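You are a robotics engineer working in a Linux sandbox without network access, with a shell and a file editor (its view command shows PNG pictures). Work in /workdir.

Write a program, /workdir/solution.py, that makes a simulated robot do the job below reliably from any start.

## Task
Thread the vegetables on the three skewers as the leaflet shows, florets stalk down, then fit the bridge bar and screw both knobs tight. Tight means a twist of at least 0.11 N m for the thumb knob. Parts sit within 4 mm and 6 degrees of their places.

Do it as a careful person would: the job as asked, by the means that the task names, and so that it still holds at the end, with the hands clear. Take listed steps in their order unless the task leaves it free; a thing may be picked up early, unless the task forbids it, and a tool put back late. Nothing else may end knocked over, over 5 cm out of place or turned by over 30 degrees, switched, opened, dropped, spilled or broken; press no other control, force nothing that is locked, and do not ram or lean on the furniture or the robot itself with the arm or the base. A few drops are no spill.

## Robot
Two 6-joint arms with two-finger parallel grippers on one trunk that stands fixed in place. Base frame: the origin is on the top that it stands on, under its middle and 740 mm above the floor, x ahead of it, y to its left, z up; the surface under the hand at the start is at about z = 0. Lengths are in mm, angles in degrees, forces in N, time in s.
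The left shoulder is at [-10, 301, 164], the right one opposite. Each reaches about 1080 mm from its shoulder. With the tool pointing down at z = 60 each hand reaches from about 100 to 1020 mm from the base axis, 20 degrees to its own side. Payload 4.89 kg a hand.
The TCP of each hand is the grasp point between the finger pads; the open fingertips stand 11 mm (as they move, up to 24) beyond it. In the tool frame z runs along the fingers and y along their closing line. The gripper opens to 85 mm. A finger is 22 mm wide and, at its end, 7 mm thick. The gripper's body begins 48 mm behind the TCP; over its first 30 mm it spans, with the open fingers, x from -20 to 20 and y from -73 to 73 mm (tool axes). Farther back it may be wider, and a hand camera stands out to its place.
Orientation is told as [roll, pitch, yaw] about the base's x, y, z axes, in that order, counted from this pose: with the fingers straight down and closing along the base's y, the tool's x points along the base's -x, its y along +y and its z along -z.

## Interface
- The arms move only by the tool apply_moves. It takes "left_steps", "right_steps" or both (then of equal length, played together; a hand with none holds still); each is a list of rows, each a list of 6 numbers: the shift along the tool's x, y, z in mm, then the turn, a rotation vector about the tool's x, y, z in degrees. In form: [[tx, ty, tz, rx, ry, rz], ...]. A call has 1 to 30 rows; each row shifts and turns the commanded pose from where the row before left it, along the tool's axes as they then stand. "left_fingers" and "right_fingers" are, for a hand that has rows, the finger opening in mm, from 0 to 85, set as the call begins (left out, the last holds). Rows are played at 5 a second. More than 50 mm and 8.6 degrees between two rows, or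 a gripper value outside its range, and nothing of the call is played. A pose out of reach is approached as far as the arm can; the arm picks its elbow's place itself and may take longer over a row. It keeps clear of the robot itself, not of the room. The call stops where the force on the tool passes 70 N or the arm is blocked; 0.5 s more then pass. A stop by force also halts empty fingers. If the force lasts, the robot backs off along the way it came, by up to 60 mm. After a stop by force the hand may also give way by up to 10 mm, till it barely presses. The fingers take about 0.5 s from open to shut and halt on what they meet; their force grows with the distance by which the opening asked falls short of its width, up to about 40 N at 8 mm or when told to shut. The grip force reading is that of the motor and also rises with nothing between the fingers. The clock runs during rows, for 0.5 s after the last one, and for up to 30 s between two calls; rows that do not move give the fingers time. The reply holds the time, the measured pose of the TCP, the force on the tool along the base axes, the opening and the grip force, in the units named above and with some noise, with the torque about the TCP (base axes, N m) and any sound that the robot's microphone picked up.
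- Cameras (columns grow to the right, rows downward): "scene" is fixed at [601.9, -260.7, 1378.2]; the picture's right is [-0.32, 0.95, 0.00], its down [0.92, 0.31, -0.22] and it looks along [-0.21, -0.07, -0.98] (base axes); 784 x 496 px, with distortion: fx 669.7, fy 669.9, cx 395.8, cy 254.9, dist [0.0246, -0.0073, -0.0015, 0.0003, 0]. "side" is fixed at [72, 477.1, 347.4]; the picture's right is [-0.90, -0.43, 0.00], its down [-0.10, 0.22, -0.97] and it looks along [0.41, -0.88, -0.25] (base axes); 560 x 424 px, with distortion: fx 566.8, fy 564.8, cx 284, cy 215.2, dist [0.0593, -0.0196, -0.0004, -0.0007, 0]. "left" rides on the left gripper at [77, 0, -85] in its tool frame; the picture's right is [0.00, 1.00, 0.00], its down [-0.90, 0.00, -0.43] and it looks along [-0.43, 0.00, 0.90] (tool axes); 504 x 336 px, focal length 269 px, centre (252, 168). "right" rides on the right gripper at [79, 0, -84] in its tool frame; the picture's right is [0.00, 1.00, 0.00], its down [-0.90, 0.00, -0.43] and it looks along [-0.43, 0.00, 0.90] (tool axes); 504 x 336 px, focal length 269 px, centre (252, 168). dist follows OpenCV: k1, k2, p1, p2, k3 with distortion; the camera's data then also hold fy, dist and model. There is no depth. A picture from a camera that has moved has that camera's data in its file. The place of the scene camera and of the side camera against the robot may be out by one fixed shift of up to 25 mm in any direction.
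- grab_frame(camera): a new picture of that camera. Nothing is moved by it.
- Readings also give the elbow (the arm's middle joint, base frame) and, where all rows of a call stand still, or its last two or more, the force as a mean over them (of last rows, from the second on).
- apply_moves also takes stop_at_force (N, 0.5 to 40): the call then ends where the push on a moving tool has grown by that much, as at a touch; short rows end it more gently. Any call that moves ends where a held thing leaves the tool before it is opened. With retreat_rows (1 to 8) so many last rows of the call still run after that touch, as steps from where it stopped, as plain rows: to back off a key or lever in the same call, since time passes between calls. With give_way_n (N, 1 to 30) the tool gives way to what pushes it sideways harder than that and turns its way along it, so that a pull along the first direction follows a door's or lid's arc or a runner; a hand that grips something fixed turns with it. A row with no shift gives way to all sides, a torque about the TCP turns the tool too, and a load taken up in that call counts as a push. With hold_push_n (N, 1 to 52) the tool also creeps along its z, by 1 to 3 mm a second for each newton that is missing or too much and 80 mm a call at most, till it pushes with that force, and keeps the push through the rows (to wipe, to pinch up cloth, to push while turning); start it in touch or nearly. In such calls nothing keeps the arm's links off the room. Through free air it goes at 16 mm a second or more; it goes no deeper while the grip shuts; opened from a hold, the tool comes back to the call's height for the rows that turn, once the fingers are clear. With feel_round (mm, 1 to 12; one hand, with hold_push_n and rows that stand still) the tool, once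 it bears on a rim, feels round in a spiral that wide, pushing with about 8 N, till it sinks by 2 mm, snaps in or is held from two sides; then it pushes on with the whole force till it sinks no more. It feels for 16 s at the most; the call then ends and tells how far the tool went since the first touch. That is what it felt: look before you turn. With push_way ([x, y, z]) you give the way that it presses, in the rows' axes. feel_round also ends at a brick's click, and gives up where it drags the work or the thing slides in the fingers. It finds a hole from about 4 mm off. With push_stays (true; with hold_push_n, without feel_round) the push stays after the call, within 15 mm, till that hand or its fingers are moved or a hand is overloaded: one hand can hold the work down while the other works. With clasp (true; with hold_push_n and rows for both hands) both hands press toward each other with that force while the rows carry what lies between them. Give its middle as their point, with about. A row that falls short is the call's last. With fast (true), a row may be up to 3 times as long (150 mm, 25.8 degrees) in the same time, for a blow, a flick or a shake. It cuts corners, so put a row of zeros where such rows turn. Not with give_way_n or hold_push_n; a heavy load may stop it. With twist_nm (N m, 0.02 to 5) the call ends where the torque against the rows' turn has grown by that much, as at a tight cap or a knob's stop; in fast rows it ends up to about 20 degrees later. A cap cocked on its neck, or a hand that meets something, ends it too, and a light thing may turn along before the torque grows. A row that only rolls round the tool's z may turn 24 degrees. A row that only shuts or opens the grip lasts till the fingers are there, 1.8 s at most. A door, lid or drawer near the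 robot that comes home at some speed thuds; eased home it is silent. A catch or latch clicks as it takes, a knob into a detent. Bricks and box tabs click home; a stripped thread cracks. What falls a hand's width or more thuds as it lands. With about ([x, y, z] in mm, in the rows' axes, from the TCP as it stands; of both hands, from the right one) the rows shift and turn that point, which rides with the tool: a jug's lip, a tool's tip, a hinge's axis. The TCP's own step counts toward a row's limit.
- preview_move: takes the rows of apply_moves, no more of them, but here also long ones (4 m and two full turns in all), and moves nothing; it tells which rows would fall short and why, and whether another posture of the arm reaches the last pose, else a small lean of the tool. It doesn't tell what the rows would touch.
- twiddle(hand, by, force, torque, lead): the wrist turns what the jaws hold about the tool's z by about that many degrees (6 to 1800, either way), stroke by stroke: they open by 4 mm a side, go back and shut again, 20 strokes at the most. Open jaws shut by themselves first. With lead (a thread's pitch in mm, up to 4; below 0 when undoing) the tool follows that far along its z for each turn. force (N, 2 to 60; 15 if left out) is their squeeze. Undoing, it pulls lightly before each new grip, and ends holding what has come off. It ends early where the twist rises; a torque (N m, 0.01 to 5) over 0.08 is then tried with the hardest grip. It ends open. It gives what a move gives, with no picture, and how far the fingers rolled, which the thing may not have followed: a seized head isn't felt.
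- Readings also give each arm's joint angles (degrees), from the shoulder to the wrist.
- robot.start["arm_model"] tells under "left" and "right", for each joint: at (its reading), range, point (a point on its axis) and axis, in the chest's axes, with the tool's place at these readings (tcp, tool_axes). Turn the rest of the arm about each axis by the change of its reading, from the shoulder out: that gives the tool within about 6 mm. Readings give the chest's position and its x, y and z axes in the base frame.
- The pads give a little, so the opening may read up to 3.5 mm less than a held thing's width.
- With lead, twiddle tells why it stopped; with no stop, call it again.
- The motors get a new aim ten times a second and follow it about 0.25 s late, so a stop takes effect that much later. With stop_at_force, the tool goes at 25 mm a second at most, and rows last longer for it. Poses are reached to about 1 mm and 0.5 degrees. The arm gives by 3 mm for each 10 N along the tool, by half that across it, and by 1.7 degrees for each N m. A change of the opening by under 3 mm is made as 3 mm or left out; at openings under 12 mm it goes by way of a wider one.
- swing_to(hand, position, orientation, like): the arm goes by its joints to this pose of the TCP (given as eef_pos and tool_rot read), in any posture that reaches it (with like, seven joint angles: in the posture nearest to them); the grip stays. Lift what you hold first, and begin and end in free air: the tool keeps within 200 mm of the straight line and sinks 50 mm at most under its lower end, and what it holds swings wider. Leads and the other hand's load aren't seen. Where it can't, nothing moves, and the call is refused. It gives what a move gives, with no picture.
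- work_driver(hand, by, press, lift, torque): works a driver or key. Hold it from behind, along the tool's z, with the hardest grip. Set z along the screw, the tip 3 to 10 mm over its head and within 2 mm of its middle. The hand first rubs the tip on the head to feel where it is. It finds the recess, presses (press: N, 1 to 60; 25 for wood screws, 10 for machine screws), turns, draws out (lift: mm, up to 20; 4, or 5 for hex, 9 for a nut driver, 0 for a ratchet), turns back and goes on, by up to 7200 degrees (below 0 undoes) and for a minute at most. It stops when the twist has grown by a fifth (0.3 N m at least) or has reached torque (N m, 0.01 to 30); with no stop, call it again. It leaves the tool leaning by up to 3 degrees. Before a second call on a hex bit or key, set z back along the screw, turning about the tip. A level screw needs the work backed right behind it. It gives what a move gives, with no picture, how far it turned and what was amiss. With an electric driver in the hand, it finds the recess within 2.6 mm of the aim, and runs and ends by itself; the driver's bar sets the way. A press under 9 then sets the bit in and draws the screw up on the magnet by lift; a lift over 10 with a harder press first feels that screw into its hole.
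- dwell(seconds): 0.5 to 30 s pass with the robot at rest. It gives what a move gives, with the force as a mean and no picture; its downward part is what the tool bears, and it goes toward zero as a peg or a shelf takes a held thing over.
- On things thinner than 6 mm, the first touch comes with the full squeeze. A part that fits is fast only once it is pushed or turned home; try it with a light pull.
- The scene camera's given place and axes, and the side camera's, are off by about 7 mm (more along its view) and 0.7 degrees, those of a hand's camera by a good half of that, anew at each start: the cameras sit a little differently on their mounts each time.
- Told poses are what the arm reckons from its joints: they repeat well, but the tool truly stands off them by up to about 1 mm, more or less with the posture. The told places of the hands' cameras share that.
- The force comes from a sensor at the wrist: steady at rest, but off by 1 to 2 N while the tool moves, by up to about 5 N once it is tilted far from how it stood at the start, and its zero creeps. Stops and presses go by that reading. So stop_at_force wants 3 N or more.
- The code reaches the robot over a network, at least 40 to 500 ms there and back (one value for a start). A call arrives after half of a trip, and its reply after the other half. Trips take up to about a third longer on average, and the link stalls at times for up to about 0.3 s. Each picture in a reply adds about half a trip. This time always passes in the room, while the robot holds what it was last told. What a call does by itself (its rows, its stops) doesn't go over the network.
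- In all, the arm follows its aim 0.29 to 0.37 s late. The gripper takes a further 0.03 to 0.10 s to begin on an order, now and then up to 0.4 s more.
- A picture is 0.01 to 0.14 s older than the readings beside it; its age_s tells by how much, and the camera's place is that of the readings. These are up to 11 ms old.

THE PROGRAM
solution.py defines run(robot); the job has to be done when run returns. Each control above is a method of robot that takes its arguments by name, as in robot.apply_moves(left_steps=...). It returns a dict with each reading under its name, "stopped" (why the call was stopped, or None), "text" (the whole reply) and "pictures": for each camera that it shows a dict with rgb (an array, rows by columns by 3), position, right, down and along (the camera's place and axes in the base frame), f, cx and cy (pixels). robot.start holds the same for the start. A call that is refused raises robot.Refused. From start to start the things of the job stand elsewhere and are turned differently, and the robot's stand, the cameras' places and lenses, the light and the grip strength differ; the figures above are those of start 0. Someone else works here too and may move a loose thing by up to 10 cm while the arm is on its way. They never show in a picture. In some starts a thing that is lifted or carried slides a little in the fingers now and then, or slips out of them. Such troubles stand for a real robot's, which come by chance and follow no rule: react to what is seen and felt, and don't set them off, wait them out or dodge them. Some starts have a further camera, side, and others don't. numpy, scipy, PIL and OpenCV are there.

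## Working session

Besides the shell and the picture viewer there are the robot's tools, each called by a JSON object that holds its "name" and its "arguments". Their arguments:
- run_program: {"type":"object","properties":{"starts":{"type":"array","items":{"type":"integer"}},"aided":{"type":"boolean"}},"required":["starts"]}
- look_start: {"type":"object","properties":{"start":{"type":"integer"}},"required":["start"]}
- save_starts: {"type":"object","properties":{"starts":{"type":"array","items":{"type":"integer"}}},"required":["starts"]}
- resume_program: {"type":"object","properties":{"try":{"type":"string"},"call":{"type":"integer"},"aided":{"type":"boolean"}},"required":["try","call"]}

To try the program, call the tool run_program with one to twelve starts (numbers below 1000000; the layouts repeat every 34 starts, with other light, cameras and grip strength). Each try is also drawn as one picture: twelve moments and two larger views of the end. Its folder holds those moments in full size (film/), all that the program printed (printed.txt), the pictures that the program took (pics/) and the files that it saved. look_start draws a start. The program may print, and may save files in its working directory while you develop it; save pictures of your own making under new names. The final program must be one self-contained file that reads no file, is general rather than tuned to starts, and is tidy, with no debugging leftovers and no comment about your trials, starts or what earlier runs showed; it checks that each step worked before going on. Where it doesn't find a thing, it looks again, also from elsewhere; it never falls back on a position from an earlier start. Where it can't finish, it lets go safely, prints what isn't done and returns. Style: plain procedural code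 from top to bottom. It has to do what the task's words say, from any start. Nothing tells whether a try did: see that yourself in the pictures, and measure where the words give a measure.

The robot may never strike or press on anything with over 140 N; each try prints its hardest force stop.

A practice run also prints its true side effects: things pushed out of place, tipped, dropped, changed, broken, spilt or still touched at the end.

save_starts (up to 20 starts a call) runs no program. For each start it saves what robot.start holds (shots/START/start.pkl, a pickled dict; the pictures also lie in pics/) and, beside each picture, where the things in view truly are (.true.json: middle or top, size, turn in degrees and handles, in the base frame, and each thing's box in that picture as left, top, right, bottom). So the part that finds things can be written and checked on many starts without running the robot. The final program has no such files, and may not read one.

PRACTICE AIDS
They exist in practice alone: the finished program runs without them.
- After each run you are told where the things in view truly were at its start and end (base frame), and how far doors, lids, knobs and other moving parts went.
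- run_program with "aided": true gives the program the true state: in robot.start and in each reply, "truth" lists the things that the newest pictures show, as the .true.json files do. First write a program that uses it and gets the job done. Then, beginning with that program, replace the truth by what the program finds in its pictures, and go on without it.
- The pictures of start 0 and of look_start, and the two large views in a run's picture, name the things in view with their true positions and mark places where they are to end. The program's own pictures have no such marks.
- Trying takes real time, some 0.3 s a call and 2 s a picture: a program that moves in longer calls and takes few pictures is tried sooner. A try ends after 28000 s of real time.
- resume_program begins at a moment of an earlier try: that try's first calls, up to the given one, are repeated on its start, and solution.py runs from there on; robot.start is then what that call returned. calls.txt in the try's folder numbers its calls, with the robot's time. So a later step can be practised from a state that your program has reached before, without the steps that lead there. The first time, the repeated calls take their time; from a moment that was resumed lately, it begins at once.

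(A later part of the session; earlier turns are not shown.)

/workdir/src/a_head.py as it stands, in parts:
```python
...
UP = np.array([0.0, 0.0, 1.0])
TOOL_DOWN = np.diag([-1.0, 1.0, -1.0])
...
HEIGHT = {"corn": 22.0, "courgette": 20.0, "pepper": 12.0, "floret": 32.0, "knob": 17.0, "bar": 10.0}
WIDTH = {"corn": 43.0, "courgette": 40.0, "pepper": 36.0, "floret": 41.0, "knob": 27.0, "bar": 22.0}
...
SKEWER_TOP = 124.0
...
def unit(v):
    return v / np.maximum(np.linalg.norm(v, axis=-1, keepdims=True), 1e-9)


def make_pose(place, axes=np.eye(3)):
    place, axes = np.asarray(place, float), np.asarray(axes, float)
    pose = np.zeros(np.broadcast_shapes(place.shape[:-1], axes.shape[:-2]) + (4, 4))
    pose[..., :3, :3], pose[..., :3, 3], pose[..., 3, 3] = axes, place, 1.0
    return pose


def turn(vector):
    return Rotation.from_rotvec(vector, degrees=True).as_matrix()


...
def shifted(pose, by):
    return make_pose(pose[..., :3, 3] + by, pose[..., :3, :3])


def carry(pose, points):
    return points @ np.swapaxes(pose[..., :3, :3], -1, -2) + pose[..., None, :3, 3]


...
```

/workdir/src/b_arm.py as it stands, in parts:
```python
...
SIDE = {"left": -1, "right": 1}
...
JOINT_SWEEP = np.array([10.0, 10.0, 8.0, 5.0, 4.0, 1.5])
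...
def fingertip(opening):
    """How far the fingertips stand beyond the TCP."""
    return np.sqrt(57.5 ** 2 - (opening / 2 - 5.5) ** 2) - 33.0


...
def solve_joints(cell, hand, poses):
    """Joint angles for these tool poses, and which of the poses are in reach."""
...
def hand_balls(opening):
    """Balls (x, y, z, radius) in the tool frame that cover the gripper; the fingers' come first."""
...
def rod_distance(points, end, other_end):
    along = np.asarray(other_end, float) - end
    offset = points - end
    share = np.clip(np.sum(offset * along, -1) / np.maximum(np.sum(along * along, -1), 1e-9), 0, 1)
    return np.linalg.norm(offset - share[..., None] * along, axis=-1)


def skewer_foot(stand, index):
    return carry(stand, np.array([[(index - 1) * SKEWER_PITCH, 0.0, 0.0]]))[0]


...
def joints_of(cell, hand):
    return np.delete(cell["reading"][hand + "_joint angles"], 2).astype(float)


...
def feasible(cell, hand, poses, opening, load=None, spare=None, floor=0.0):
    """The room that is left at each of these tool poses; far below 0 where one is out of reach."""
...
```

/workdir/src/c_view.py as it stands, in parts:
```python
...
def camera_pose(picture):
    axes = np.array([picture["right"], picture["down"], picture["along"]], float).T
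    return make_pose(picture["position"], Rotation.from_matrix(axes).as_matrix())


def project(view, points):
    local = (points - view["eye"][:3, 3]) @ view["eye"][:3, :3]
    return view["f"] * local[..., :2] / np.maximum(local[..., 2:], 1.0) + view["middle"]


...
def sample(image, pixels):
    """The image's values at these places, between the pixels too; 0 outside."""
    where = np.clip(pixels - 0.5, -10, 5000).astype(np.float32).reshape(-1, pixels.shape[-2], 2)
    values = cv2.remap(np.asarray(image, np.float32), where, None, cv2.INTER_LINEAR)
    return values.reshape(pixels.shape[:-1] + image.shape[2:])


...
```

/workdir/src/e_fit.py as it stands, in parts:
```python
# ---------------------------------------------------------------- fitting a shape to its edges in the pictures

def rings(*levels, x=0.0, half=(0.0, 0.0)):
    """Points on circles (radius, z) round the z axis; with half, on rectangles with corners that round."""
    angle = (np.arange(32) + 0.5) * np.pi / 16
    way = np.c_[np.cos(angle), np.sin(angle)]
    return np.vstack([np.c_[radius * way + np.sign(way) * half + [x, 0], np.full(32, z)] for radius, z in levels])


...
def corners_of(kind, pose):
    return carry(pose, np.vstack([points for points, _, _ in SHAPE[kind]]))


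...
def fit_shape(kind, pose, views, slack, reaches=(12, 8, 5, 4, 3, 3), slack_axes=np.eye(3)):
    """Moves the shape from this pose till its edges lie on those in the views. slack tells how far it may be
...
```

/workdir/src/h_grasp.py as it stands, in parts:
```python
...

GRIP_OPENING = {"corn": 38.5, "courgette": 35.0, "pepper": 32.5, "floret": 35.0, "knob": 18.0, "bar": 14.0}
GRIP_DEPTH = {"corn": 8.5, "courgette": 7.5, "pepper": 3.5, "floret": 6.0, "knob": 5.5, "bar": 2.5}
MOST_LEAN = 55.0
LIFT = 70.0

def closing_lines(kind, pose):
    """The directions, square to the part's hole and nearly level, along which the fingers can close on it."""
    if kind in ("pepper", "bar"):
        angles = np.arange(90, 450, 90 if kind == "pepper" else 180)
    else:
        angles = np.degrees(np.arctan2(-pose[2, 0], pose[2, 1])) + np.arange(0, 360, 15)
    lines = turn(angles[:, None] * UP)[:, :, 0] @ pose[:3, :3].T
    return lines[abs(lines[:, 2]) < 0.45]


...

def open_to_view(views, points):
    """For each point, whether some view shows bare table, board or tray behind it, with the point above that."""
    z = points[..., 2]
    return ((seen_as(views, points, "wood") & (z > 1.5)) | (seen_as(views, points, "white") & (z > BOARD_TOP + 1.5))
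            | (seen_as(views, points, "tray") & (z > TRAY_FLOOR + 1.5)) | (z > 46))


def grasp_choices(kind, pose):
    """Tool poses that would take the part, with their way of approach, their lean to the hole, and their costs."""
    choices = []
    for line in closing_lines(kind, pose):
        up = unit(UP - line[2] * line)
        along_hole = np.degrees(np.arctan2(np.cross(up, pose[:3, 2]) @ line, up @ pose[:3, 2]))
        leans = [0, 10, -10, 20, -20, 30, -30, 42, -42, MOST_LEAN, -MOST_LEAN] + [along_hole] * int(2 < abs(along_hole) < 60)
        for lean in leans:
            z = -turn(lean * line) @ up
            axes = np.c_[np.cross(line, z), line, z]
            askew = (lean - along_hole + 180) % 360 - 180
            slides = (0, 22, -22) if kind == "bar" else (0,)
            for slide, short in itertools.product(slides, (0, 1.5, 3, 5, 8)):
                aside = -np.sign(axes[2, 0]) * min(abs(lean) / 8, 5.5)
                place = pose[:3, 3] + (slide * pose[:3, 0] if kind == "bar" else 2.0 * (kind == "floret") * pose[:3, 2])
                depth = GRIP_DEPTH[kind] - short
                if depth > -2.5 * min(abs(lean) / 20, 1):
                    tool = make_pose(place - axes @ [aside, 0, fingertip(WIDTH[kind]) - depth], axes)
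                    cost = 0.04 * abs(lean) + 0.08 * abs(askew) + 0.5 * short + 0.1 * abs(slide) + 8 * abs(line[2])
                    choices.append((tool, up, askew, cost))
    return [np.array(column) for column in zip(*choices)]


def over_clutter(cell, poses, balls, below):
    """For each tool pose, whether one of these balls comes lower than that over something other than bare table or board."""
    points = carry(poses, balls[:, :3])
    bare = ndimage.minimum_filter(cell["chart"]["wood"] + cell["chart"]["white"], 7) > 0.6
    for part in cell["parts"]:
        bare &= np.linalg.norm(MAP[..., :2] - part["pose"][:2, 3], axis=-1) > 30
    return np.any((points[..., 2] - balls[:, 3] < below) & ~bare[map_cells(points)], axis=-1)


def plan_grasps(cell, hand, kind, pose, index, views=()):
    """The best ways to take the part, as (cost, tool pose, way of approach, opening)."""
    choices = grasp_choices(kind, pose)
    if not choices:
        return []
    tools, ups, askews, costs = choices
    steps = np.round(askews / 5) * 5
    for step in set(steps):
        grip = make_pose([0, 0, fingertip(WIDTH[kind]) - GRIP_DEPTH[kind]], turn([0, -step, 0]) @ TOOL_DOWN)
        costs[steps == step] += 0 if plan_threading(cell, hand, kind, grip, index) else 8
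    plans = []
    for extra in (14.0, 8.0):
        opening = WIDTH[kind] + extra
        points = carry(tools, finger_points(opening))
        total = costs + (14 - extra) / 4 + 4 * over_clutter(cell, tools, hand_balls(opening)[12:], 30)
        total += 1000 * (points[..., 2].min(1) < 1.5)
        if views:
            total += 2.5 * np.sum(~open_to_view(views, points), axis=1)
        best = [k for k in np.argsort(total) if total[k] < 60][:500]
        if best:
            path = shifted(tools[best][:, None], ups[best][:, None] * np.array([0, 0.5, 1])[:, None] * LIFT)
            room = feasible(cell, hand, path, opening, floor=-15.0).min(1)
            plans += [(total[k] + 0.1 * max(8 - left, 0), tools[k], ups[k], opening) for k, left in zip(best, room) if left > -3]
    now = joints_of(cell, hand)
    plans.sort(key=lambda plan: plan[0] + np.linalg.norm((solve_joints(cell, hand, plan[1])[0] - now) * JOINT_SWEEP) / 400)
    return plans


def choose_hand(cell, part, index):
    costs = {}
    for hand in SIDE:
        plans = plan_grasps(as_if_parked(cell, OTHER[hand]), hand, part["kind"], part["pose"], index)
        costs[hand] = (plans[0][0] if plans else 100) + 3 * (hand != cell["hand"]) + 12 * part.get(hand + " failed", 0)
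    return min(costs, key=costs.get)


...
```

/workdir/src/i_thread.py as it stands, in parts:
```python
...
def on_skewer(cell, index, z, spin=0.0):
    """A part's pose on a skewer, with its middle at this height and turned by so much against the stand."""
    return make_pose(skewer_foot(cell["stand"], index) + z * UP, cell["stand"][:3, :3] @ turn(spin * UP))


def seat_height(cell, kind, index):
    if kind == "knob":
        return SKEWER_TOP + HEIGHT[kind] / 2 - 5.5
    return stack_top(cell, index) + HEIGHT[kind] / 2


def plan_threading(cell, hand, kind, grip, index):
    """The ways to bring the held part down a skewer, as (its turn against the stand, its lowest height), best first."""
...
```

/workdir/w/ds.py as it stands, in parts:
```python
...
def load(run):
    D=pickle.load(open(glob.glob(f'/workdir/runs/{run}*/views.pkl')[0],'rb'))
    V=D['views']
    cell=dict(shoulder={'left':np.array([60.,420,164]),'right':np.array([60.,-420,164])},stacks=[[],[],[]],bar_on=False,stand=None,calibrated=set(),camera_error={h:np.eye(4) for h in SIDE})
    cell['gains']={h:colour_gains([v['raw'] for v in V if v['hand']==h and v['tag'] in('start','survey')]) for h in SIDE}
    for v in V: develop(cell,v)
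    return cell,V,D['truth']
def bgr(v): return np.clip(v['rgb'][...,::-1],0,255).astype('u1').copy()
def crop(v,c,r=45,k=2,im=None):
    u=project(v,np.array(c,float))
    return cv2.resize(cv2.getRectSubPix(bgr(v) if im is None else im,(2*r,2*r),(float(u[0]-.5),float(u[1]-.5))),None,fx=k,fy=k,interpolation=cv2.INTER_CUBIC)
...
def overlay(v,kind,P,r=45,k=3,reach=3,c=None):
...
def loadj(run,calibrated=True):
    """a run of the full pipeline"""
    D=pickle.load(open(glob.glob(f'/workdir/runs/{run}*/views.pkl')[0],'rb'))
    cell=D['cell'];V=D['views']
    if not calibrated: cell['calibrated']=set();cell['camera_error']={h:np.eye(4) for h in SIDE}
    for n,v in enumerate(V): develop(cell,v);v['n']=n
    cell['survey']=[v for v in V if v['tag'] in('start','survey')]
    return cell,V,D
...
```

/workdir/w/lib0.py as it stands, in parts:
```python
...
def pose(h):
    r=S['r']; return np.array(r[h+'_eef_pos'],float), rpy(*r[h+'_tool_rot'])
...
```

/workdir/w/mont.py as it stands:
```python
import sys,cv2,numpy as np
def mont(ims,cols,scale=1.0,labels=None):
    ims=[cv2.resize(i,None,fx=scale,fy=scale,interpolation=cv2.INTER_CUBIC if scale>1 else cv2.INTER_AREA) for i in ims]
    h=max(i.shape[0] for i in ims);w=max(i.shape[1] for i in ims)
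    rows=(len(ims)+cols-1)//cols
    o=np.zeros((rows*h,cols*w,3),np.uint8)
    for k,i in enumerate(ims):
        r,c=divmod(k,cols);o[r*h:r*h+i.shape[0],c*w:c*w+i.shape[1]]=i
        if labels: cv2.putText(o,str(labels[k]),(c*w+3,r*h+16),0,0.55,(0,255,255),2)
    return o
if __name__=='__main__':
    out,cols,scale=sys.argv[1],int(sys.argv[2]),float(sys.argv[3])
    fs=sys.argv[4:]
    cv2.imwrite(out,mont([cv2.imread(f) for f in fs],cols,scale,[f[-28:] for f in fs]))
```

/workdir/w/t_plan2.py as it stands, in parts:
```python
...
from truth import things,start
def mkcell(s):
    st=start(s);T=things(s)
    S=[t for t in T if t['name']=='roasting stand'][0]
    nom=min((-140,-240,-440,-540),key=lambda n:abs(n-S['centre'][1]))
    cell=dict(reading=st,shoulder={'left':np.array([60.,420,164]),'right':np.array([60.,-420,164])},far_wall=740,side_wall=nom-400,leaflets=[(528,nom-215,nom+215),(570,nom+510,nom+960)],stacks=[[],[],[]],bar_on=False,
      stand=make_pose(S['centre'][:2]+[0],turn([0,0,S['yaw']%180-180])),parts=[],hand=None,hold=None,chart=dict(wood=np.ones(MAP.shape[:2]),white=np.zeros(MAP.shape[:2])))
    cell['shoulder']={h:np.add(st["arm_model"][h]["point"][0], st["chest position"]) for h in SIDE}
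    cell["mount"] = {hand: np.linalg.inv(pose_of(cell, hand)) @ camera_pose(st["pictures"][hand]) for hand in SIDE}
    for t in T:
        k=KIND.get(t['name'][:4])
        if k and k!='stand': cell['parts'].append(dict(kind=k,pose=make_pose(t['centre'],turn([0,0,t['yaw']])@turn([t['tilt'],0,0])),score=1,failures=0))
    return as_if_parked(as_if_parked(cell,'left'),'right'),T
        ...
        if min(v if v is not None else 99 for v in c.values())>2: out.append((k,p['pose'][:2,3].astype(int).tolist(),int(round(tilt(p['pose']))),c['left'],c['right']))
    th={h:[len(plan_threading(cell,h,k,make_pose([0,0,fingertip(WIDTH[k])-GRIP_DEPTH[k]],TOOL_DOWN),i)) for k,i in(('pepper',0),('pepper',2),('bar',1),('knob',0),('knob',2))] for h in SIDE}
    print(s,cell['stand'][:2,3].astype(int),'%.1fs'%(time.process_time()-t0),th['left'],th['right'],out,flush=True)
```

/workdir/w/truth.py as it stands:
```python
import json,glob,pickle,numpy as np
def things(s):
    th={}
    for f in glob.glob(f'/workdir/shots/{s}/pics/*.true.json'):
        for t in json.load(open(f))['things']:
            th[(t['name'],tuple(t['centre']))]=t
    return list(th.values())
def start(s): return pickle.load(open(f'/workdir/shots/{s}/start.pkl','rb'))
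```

View /workdir/w/a.png

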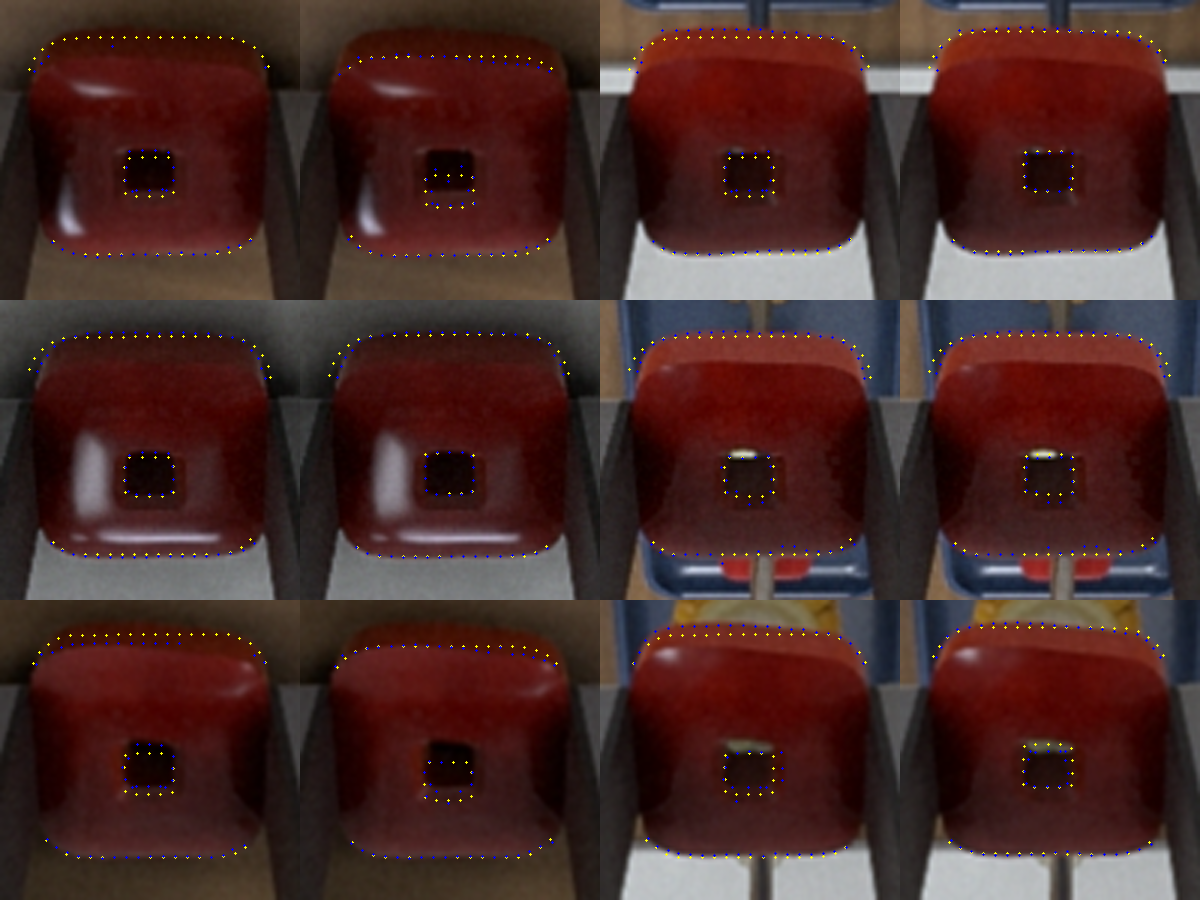

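```bash
cd /workdir && cat > w/t2.py <<'EOF'
from ds import *
cell,V,D=loadj('014_start12')
g=lambda G:'%5.1f %4.1f %5.1f a%5.1f'%(*G[:3,3],np.degrees(np.arctan2(-G[0,2],-G[2,2])))
ims=[]
for v in V:
    h=v.get('hold')
    if not h or 'sight' not in v['tag']: continue
    k=h['kind'];T=v['tool'];G=h['first grip'];o=[]
    for slack in([.3,.3,.3,.3,.3,.3],[1.5,.7,.1,.3,.3,1],[4,1,3,.7,5,1.5]):
        P,s=fit_shape(k,T@G,[v],slack,(6,4,3,3),T[:3,:3]);Q=np.linalg.inv(T)@P
        d=np.linalg.norm(project(v,corners_of(k,P))-project(v,corners_of(k,T@G)),axis=1).mean()
        o.append('%s s%.2f d%.1f'%(g(Q),s['all'],d))
    print('%3d %-9s'%(v['n'],k),g(G),'|',' | '.join(o[1:]))
    ims.append(overlay(v,k,T@G,r=62,k=2))
cv2.imwrite('a.png',mont(ims[:15],5))
EOF
cd w && python t2.py
```

```text
 25 corn        1.1 -0.0  13.3 a -0.2 |   1.2 -0.0  13.3 a -0.4 s0.71 d0.2 |   1.0 -0.0  13.4 a -1.5 s0.73 d0.5
 31 courgette   1.3  0.1  14.8 a  0.1 |   1.1  0.0  14.9 a -0.1 s0.77 d0.3 |  -0.1 -0.0  16.2 a -1.8 s0.87 d1.0
 37 pepper      0.7  0.0  20.0 a -0.2 |   1.4 -0.2  20.0 a -0.3 s0.73 d1.4 |   0.8 -0.1  20.8 a -3.0 s0.79 d1.4
 43 pepper      1.9 -0.1  20.3 a -0.4 |   2.1 -0.4  20.3 a -0.4 s0.65 d0.8 |   1.4 -0.1  21.0 a -2.2 s0.65 d0.5
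 49 floret      1.2 -0.1  19.2 a  0.0 |   0.8 -0.2  19.2 a -0.0 s0.44 d0.7 |  -0.7 -0.1  21.1 a -2.1 s0.56 d1.3
 55 courgette   0.5  0.1  15.2 a -0.1 |   0.6  0.1  15.2 a -0.3 s0.81 d0.3 |  -0.6  0.0  16.4 a -2.1 s0.90 d0.9
 61 courgette   0.8 -0.1  15.3 a  0.1 |   0.6 -0.1  15.3 a -0.1 s0.74 d0.4 |   0.1 -0.1  15.7 a -1.7 s0.81 d0.9
 67 corn        0.9 -0.0  14.1 a  0.1 |   0.9 -0.1  14.1 a -0.1 s0.75 d0.2 |   0.8 -0.1  14.1 a -0.9 s0.77 d0.4
 73 floret      0.6  0.2  18.8 a -0.2 |   0.1  0.0  18.8 a -0.2 s0.47 d0.9 |  -1.4 -0.2  20.4 a -2.4 s0.57 d1.7
 79 floret     -4.2  0.1  19.4 a-29.8 |  -3.8 -0.1  19.4 a-29.8 s0.48 d0.9 |  -2.9  0.2  17.5 a-33.0 s0.55 d1.6
 85 pepper     -0.6  0.1  20.1 a -5.4 |   0.1 -0.1  20.1 a -5.4 s0.69 d1.4 |  -0.2 -0.1  20.8 a -9.1 s0.74 d1.9
 91 corn        2.3 -0.7  18.0 a 30.0 |   3.1 -0.4  18.0 a 30.0 s0.63 d1.7 |   3.2 -0.3  17.9 a 30.4 s0.63 d1.8
 92 corn        2.3 -0.7  18.0 a 30.0 |   3.1 -0.4  18.0 a 30.0 s0.60 d1.6 |   3.5 -0.3  17.5 a 30.8 s0.61 d1.6
 98 bar        -0.7  0.0  22.2 a -0.0 |  -0.6  0.0  22.2 a  0.1 s0.73 d0.2 |  -0.7  0.0  22.5 a  0.1 s0.73 d0.5
104 knob        1.0  0.2  18.1 a  0.1 |   1.2  0.1  18.1 a  0.1 s0.86 d0.5 |   0.8  0.0  18.5 a -0.1 s0.87 d0.6
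109 knob       -0.4  0.2  18.6 a  0.1 |  -0.5  0.1  18.7 a  0.1 s0.90 d0.2 |  -1.0  0.0  19.2 a  0.4 s0.90 d0.4
110 knob       -0.4  0.2  18.6 a  0.1 |  -0.6  0.1  18.6 a  0.1 s0.89 d0.6 |  -1.0  0.0  19.1 a  0.3 s0.89 d0.6
```

View /workdir/w/a.png

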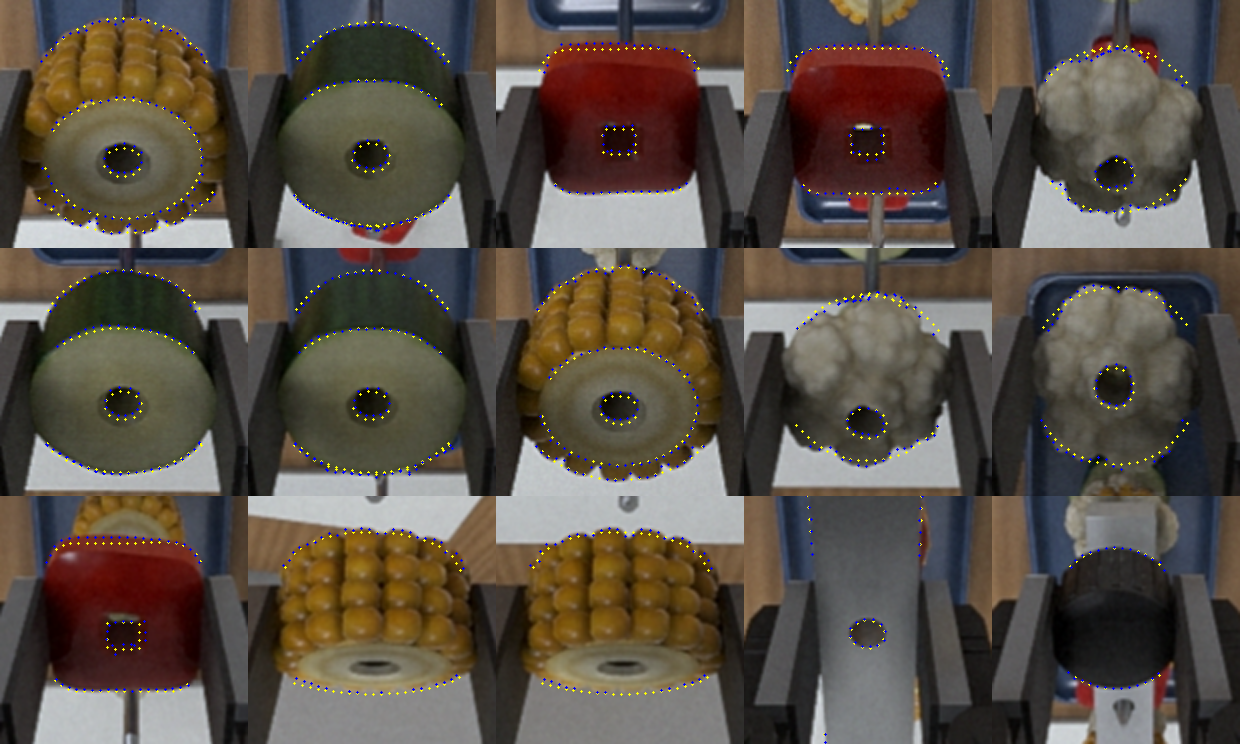

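```bash
cd /workdir && cat > w/t2.py <<'EOF'
from ds import *
from truth import *
import json
ims=[]
for s in (10,15,16,17,22,25,28,30,31,33,21,6):
    p=start(s)['pictures']['scene'];T=json.load(open(glob.glob(f'/workdir/shots/{s}/pics/*scene.true.json')[0]))['things']
    K=np.array([[p['f'],0,p['cx']],[0,p.get('fy',p['f']),p['cy']],[0,0,1]]);dist=np.array(p.get('dist',[0]*5),float)
    T=[t for t in T if 'box' in t and max(t['size'])<50]
    X=np.array([t['centre'] for t in T],float);U=np.array([[(t['box'][0]+t['box'][2])/2,(t['box'][1]+t['box'][3])/2] for t in T])
    C=np.linalg.inv(camera_pose(p));rv=Rotation.from_matrix(C[:3,:3]).as_rotvec();tv=C[:3,3].copy()
    f=lambda d:(cv2.projectPoints(X+d,rv,tv,K,dist)[0][:,0]-U).ravel()
    d=optimize.least_squares(f,np.zeros(3),loss='cauchy').x
    S=[t for t in things(s) if t['name']=='roasting stand'][0];nom=min((-140,-240,-440,-540),key=lambda n:abs(n-S['centre'][1]))
    xs=np.arange(460,780,1.);ys=np.arange(nom-420,nom-100,1.)
    G=np.stack(np.broadcast_arrays(xs[:,None],ys,0.),-1)
    u=cv2.projectPoints(G.reshape(-1,3)+d,rv,tv,K,dist)[0].reshape(G.shape[:2]+(2,)).astype('f4')-.5
    im=cv2.remap(p['rgb'][...,::-1],u[...,0],u[...,1],cv2.INTER_CUBIC)
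    for x in range(500,780,50): im[x-460,::4]=(0,255,255)
    for y in range(-400,-100,50): im[::4,y+420]=(0,255,255)
    cv2.putText(im,f'{s} nom {nom}',(150,18),0,.55,(255,255,0),2);ims.append(im)
cv2.imwrite('a.png',mont(ims,4))
EOF
cd w && python t2.py
```

```text
(no output)
```

View /workdir/w/a.png

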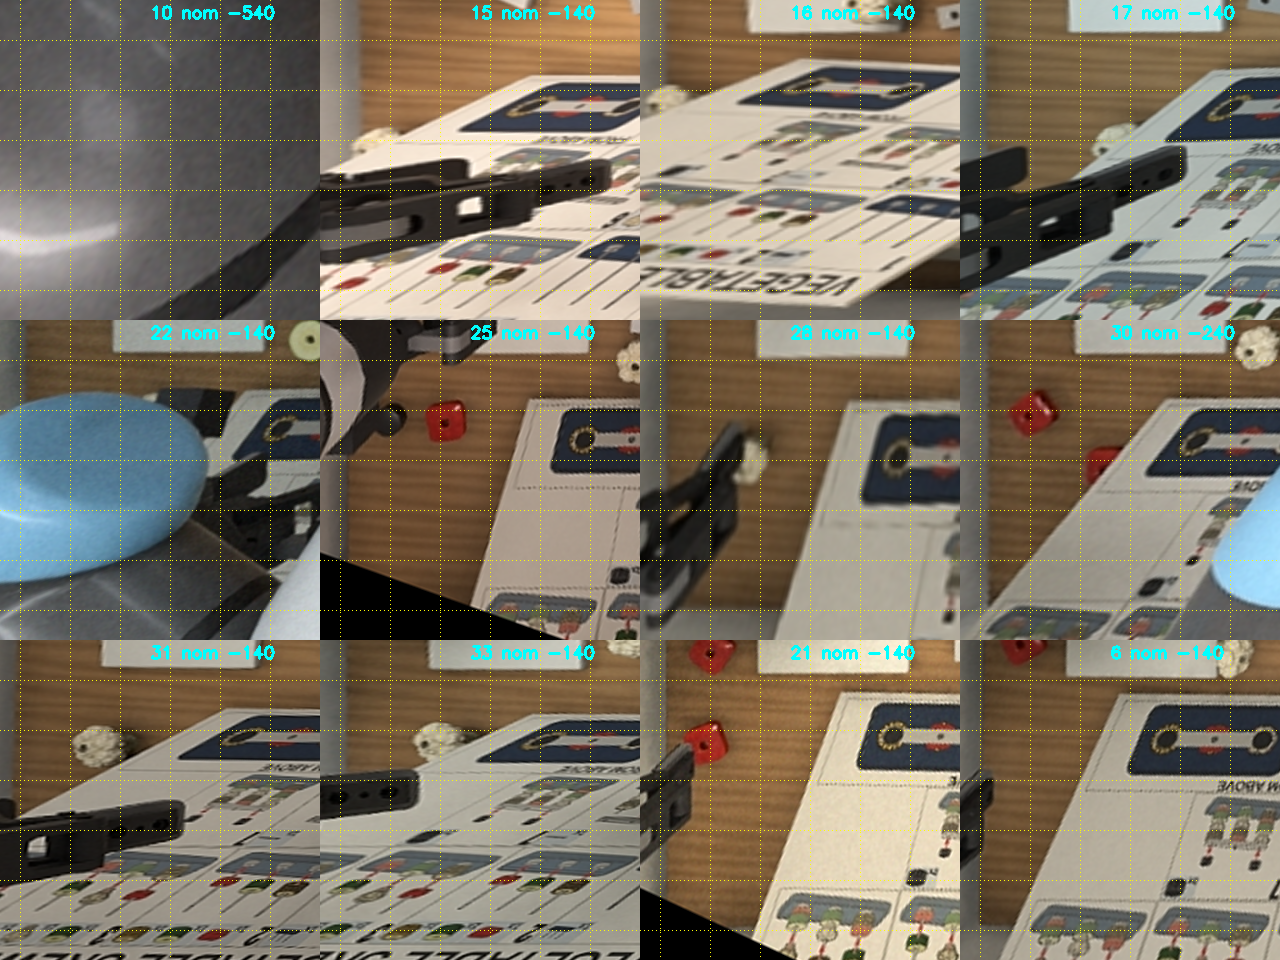

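```bash
cd /workdir && python - <<'EOF'
p='src/h_grasp.py';s=open(p).read()
def sub(a,b,new):
    global s
    i=s.index(a);j=s.index(b,i) if b else len(s)
    s=s[:i]+new+s[j:]
sub('GRIP_OPENING =','GRIP_DEPTH','SQUEEZE = {"corn": 3.0, "courgette": 4.0, "pepper": 3.1, "floret": 3.6, "knob": 8.5, "bar": 8.0}\n')
sub('def closing_lines','def open_to_view','''def width_along(kind, pose, line):
    return np.ptp(corners_of(kind, pose) @ line)


def closing_lines(kind, pose):
    """The directions, square to the part's hole and nearly level, along which the fingers can close on it, with their costs."""
    angles = np.array([90, 270]) if kind == "bar" else np.arange(0, 360, 15)
    costs = 1.5 * (angles % 90 != 0) + 1.5 * (angles % 45 != 0) if kind == "pepper" else 0.0 * angles
    if kind not in ("pepper", "bar"):
        angles = angles + np.degrees(np.arctan2(-pose[2, 0], pose[2, 1]))
    lines = turn(angles[:, None] * UP)[:, :, 0] @ pose[:3, :3].T
    return [(line, cost + 8 * abs(line[2])) for line, cost in zip(lines, costs) if abs(line[2]) < 0.45]


def finger_points(opening, width):
    return np.array([(x, side * (opening / 2 + out), fingertip(width) - back) for side in (-1, 1) for x in (-11.5, 0, 11.5)
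                     for out, back in ((0, 0), (8.5, 0), (14, 12), (22, 34))])


''')
sub('def grasp_choices','def over_clutter','''def grasp_choices(kind, pose):
    """Tool poses that would take the part, with their way of approach, the part's width, its lean in the hand, and their costs."""
    choices = []
    for line, line_cost in closing_lines(kind, pose):
        up, width = unit(UP - line[2] * line), width_along(kind, pose, line)
        along_hole = np.degrees(np.arctan2(np.cross(up, pose[:3, 2]) @ line, up @ pose[:3, 2]))
        leans = [0, 10, -10, 20, -20, 30, -30, 42, -42, MOST_LEAN, -MOST_LEAN] + [along_hole] * int(2 < abs(along_hole) < 60)
        for lean in leans:
            z = -turn(lean * line) @ up
            axes = np.c_[np.cross(line, z), line, z]
            askew = (lean - along_hole + 180) % 360 - 180
            slides = (0, 22, -22) if kind == "bar" else (0,)
            for slide, short in itertools.product(slides, (0, 1.5, 3, 5, 8)):
                aside = -np.sign(axes[2, 0]) * min(abs(lean) / 8, 5.5)
                place = pose[:3, 3] + (slide * pose[:3, 0] if kind == "bar" else 2.0 * (kind == "floret") * pose[:3, 2])
                depth = GRIP_DEPTH[kind] - short
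                if depth > -2.5 * min(abs(lean) / 20, 1):
                    tool = make_pose(place - axes @ [aside, 0, fingertip(width) - depth], axes)
                    cost = line_cost + 0.04 * abs(lean) + 0.08 * abs(askew) + 0.5 * short + 0.1 * abs(slide)
                    choices.append((tool, up, round(width), askew, cost))
    return [np.array(column) for column in zip(*choices)]


''')
sub('def plan_grasps','def choose_hand','''def plan_grasps(cell, hand, kind, pose, index, views=()):
    """The best ways to take the part, as (cost, tool pose, way of approach, opening)."""
    choices = grasp_choices(kind, pose)
    if not choices:
        return []
    tools, ups, widths, askews, costs = choices
    steps = np.round(askews / 5) * 5
    for step in set(steps):
        grip = make_pose([0, 0, fingertip(WIDTH[kind]) - GRIP_DEPTH[kind]], turn([0, -step, 0]) @ TOOL_DOWN)
        costs[steps == step] += 0 if plan_threading(cell, hand, kind, grip, index) else 8
    plans = []
    for width, extra in itertools.product(set(widths), (15.0, 9.0)):
        opening, points = width + extra, carry(tools, finger_points(width + extra, width))
        total = costs + (15 - extra) / 4 + 4 * over_clutter(cell, tools, hand_balls(opening)[12:], 30)
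        if views:
            total += 2.5 * np.sum(~open_to_view(views, points), axis=1)
        good = np.flatnonzero((widths == width) & (points[..., 2].min(1) > 1.5) & (total < 60))
        for height in (0.0, LIFT, LIFT / 2):
            if len(good):
                room = feasible(cell, hand, shifted(tools[good], height * ups[good]), opening, floor=-15.0)
                total[good] += 0.04 * np.maximum(8 - room, 0) + 0.5 * np.maximum(-room, 0)
                good = good[room > -5]
        plans += [(total[k], tools[k], ups[k], opening) for k in good]
    if not plans:
        return []
    way = np.linalg.norm((solve_joints(cell, hand, [plan[1] for plan in plans])[0] - joints_of(cell, hand)) * JOINT_SWEEP, axis=1)
    return [plans[k] for k in np.argsort([plan[0] for plan in plans] + way / 400)]


''')
open(p,'w').write(s)
p='w/t_plan2.py';s=open(p).read()
s=s.replace("leaflets=[(528,nom-215,nom+215)","leaflets=[(LF.get(s,(532,))[0]-2,LF.get(s,(0,nom-210))[1]-3,LF.get(s,(0,nom-210))[1]+423)").replace("def mkcell","LF={15:(535,-350),16:(519,-400),17:(529,-345),25:(539,-350),28:(542,-353),30:(540,-455),31:(529,-335),33:(533,-330),21:(513,-357),6:(513,-402),20:(518,-774)}\ndef mkcell").replace('side_wall=nom-400','side_wall=nom-398')
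s=s.replace("        c={}\n","        c={}\n        if os.environ.get('HARD') and p['pose'][0,3]<520: continue\n").replace("th['left'],th['right'],","")
open(p,'w').write(s)
EOF
cd w && HARD=1 python t_plan2.py 10 15 16 17 22 25 28 30 31 33 21
```

```text
10 [ 385 -553] 3.6s [('pepper', [655, -773], 0, None, None)]
15 [ 331 -119] 1.7s [('floret', [605, -474], 0, 11.1, 7.5)]
16 [ 343 -160] 3.5s [('floret', [561, -493], 0, 7.4, None)]
17 [ 361 -141] 1.5s [('floret', [596, -373], 0, None, None)]
22 [ 374 -152] 1.8s [('floret', [546, -387], 0, None, None)]
25 [ 331 -138] 2.5s [('pepper', [557, -432], 0, 7.5, 11.1), ('knob', [555, -487], 0, 15.5, 14.0)]
28 [ 368 -140] 3.5s [('floret', [581, -443], 0, 5.2, 7.8)]
30 [ 372 -226] 3.0s [('pepper', [550, -582], 0, None, 6.9), ('pepper', [603, -509], 0, None, None)]
31 [ 332 -164] 1.8s [('floret', [567, -420], 0, 3.4, 9.8)]
33 [ 338 -163] 1.7s [('floret', [562, -407], 0, 3.6, 3.0)]
21 [ 376 -139] 3.4s [('courgette', [598, 111], 0, 3.9, 4.7), ('pepper', [560, -491], 0, 13.3, 8.7)]
```

```bash
cd /workdir && cat > w/t2.py <<'EOF'
from ds import *
cell,V,D=loadj('014_start12')
ims=[]
for n in (75,76,77,8):
    v=V[n];im=bgr(v);ims.append(im);print(n,v['eye'][:3,3])
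    for a,b in (((538,-350,0),(673,-350,265)),((538,-350,0),(740,-350,0)),((538,-350,0),(538,70,0))):
        for p in project(v,np.linspace(a,b,30)): cv2.circle(im,tuple(np.clip(p,-1e4,1e4).astype(int).tolist()),1,(0,255,255),-1)
f=cv2.imread('/workdir/runs/014_start12/film/00_0s.png');print(f.shape)
ims.append(cv2.resize(f[:,:f.shape[1]*2//3],(504,336)))
ims.append(cv2.resize(cv2.imread('/workdir/start0/pics/000_side.png'),(504,336)))
cv2.imwrite('a.png',mont(ims,3,.85))
EOF
cd w && python t2.py
```

```text
75 [ 542.39 -383.51  179.49]
76 [ 479.68 -489.35  178.73]
77 [ 566.79 -467.48  209.45]
8 [ 208.9  -367.08  384.97]
(400, 640, 3)
```

View /workdir/w/a.png

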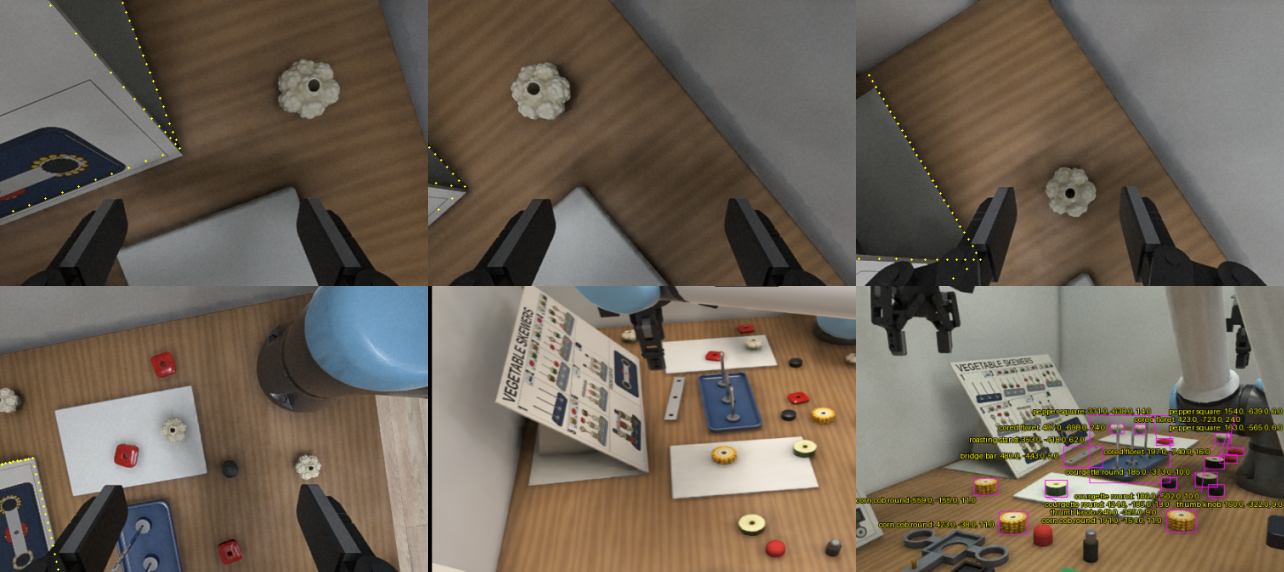

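```bash
cd /workdir && cat > w/t3.py <<'EOF'
from t_plan2 import *
import t_plan2, ds
def thin(cell, points):
    x, y, z = np.moveaxis(points, -1, 0)
    gap = np.minimum(cell["far_wall"] - x, y - cell["side_wall"])
    for front, low, high in cell["leaflets"]:
        beside = np.maximum(np.maximum(low - y, y - high), 0)
        d=rod_distance(np.stack([x,z],-1),np.array([front+3,0.]),np.array([front+138,265.]))-3
        d=np.minimum(d,rod_distance(np.stack([x,z],-1),np.array([front+3,0.]),np.array([front+230,0.]))-3)
        gap=np.minimum(gap,np.hypot(np.maximum(d,0),beside))
    return gap
for s,xy in((22,(546,-387)),(30,(603,-509)),(17,(596,-373)),(10,(655,-773))):
    cell,T=mkcell(s);p=min(cell['parts'],key=lambda p:np.linalg.norm(p['pose'][:2,3]-xy));k=p['kind']
    for model in('solid','thin'):
      old=ds.room_distance
      if model=='thin': ds.room_distance=thin
      for rolls in((0,),(-20,-10,10,20)):
        P=[];lab=[]
        for a in np.arange(0,360,7.5):
            for lean in np.arange(-70,71,5):
              for roll in rolls:
                R=turn(a*UP)@turn([roll,0,0])@turn([0,lean,0])@TOOL_DOWN
                P.append(make_pose(p['pose'][:3,3]+2*UP-R[:,2]*(fingertip(40)-3),R));lab.append((a,lean,roll))
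        P=np.array(P);o=[]
        for h in SIDE:
            r=feasible(cell,h,P,WIDTH[k]+8,floor=-15.);b=np.argsort(-r)[:2];o.append('%s %s'%(h,[(round(r[i]),)+tuple(map(int,lab[i])) for i in b]))
        print(s,k,model,*o)
      ds.room_distance=old
EOF
cd w && python t3.py
```

```text
22 floret solid left [(-6, 195, 50, 0), (-6, 15, -50, 0)] right [(-10, 345, -40, 0), (-10, 345, -45, 0)]
22 floret solid left [(19, 82, -5, -20), (19, 262, 5, 20)] right [(7, 255, -10, 20), (7, 75, 10, -20)]
22 floret thin left [(-6, 195, 50, 0), (-6, 15, -50, 0)] right [(-10, 270, -10, 0), (-10, 90, 10, 0)]
22 floret thin left [(18, 82, -5, -20), (18, 262, 5, 20)] right [(7, 75, 10, -20), (7, 255, -10, 20)]
30 pepper solid left [(-64, 315, -55, 0), (-64, 315, -60, 0)] right [(-14, 0, -50, 0), (-14, 180, 50, 0)]
30 pepper solid left [(-46, 300, -55, 20), (-46, 120, 55, -20)] right [(-2, 285, -15, 20), (-2, 105, 15, -20)]
30 pepper thin left [(-33, 315, -55, 0), (-40, 315, -60, 0)] right [(-12, 172, 40, 0), (-12, 352, -40, 0)]
30 pepper thin left [(-32, 150, 50, 20), (-32, 330, -50, -20)] right [(-2, 285, -15, 20), (-2, 105, 15, -20)]
17 floret solid left [(-54, 82, 15, 0), (-54, 262, -15, 0)] right [(-35, 105, 0, 0), (-35, 112, 0, 0)]
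17 floret solid left [(-8, 67, -10, -20), (-8, 270, 0, 20)] right [(-16, 75, 0, -20), (-16, 255, 0, 20)]
17 floret thin left [(-15, 352, -45, 0), (-15, 172, 45, 0)] right [(-15, 352, -45, 0), (-15, 345, -60, 0)]
17 floret thin left [(-8, 67, -10, -20), (-8, 270, 0, 20)] right [(-14, 352, -60, -10), (-14, 180, 55, 20)]
10 pepper solid left [(-999, 0, -70, 0), (-999, 0, -65, 0)] right [(-9, 67, -20, 0), (-10, 60, -20, 0)]
10 pepper solid left [(-999, 0, -70, -20), (-999, 0, -70, -10)] right [(-5, 90, -20, -20), (-5, 67, -30, -20)]
10 pepper thin left [(-999, 0, -70, 0), (-999, 0, -65, 0)] right [(1, 75, -15, 0), (1, 255, 15, 0)]
10 pepper thin left [(-999, 0, -70, -20), (-999, 0, -70, -10)] right [(5, 337, -5, 20), (5, 352, -15, 20)]
```

```bash
cd /workdir && cat > w/t2.py <<'EOF'
from ds import *
cell,V,D=loadj('014_start12')
last={};ims=[]
def sc(v,kind,i,stacks):
    c=dict(cell,stacks=stacks,stand=v['stand']);o=[]
    for z in np.arange(seat_height(c,kind,i),SKEWER_TOP+12,12)[:5]:
        P,s=fit_shape(kind,on_skewer(c,i,z),[v],[.7,.7,5,1,1,10],(8,5,3,3));o.append('%.0f:%.2f'%(P[2,3],s.get('face',s.get('body',0))))
    top=on_skewer(c,i,seat_height(c,kind,i))
    r={'corn':(17,19),'courgette':(8,15),'pepper':(8,14),'floret':(9,14),'bar':(6,9)}[kind];z={'floret':11}.get(kind,HEIGHT[kind]/2)
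    px=project(v,carry(top,rings(*[(q,z) for q in r])));fr=sample(v['free'],px)
    return 'col %.2f/%d '%((sample(v['maps'][{'bar':'metal'}.get(kind,kind)],px)*fr).sum()/fr.sum(),fr.sum())+' '.join(o)
for v in V:
    if v['tag']=='fit_part':
        kind,i=v['job']
        if kind=='knob':continue
        print(v['n'],kind,i,'POS',sc(v,kind,i,v['stacks']),'| NEG',sc(last[i],kind,i,v['stacks']) if i in last else '')
        last[i]=v;ims.append(crop(v,skewer_foot(v['stand'],i)+70*UP,r=80,k=1.5))
cv2.imwrite('a.png',mont(ims,5))
EOF
cd w && python t2.py
```

```text
26 corn 0 POS col 0.88/64 29:0.94 31:0.95 32:0.95 50:0.16 70:0.09 | NEG 
32 courgette 1 POS col 0.96/64 25:0.74 26:0.78 28:0.78 55:0.06 71:0.04 | NEG 
38 pepper 2 POS col 0.98/64 27:0.94 29:0.93 31:0.89 55:0.18 69:0.13 | NEG 
44 pepper 0 POS col 0.97/64 41:0.86 43:0.86 62:0.28 75:0.24 88:0.10 | NEG col 0.00/64 40:0.00 56:0.00 70:0.00 78:0.00 94:0.00
50 floret 1 POS col 0.83/64 53:0.54 56:0.56 68:0.21 84:0.05 97:0.04 | NEG col 0.06/64 51:0.01 63:0.01 73:0.01 86:0.01 97:0.00
56 courgette 2 POS col 0.96/64 44:0.94 45:0.88 46:0.89 66:0.09 74:0.06 | NEG col 0.00/64 34:0.00 55:0.00 61:0.00 77:0.00 82:0.00
62 courgette 0 POS col 0.96/64 60:0.89 61:0.92 84:0.05 90:0.12 100:0.06 | NEG col 0.00/64 60:0.00 80:0.00 83:0.00 93:0.02 112:0.04
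68 corn 1 POS col 0.95/64 80:0.95 81:0.92 96:0.10 109:0.11 127:0.28 | NEG col 0.00/64 79:0.06 84:0.09 101:0.03 118:0.00 126:0.00
74 floret 2 POS col 0.89/64 68:0.65 69:0.66 71:0.65 94:0.13 108:0.10 | NEG col 0.07/64 61:0.16 70:0.08 85:0.05 107:0.01 109:0.03
80 floret 0 POS col 0.96/64 91:0.65 95:0.73 98:0.71 100:0.70 127:0.18 | NEG col 0.04/64 86:0.06 100:0.04 111:0.06 117:0.05 134:0.16
86 pepper 1 POS col 0.98/64 97:0.86 98:0.88 102:0.70 124:0.08 | NEG col 0.00/64 97:0.00 114:0.00 118:0.00 136:0.00
93 corn 2 POS col 0.85/64 91:0.89 96:0.22 111:0.06 123:0.00 | NEG col 0.00/64 89:0.08 98:0.08 113:0.03 117:0.01
99 bar 1 POS col 1.00/64 108:0.81 112:0.71 115:0.63 | NEG col 0.00/64 107:0.12 112:0.11 137:0.15
```

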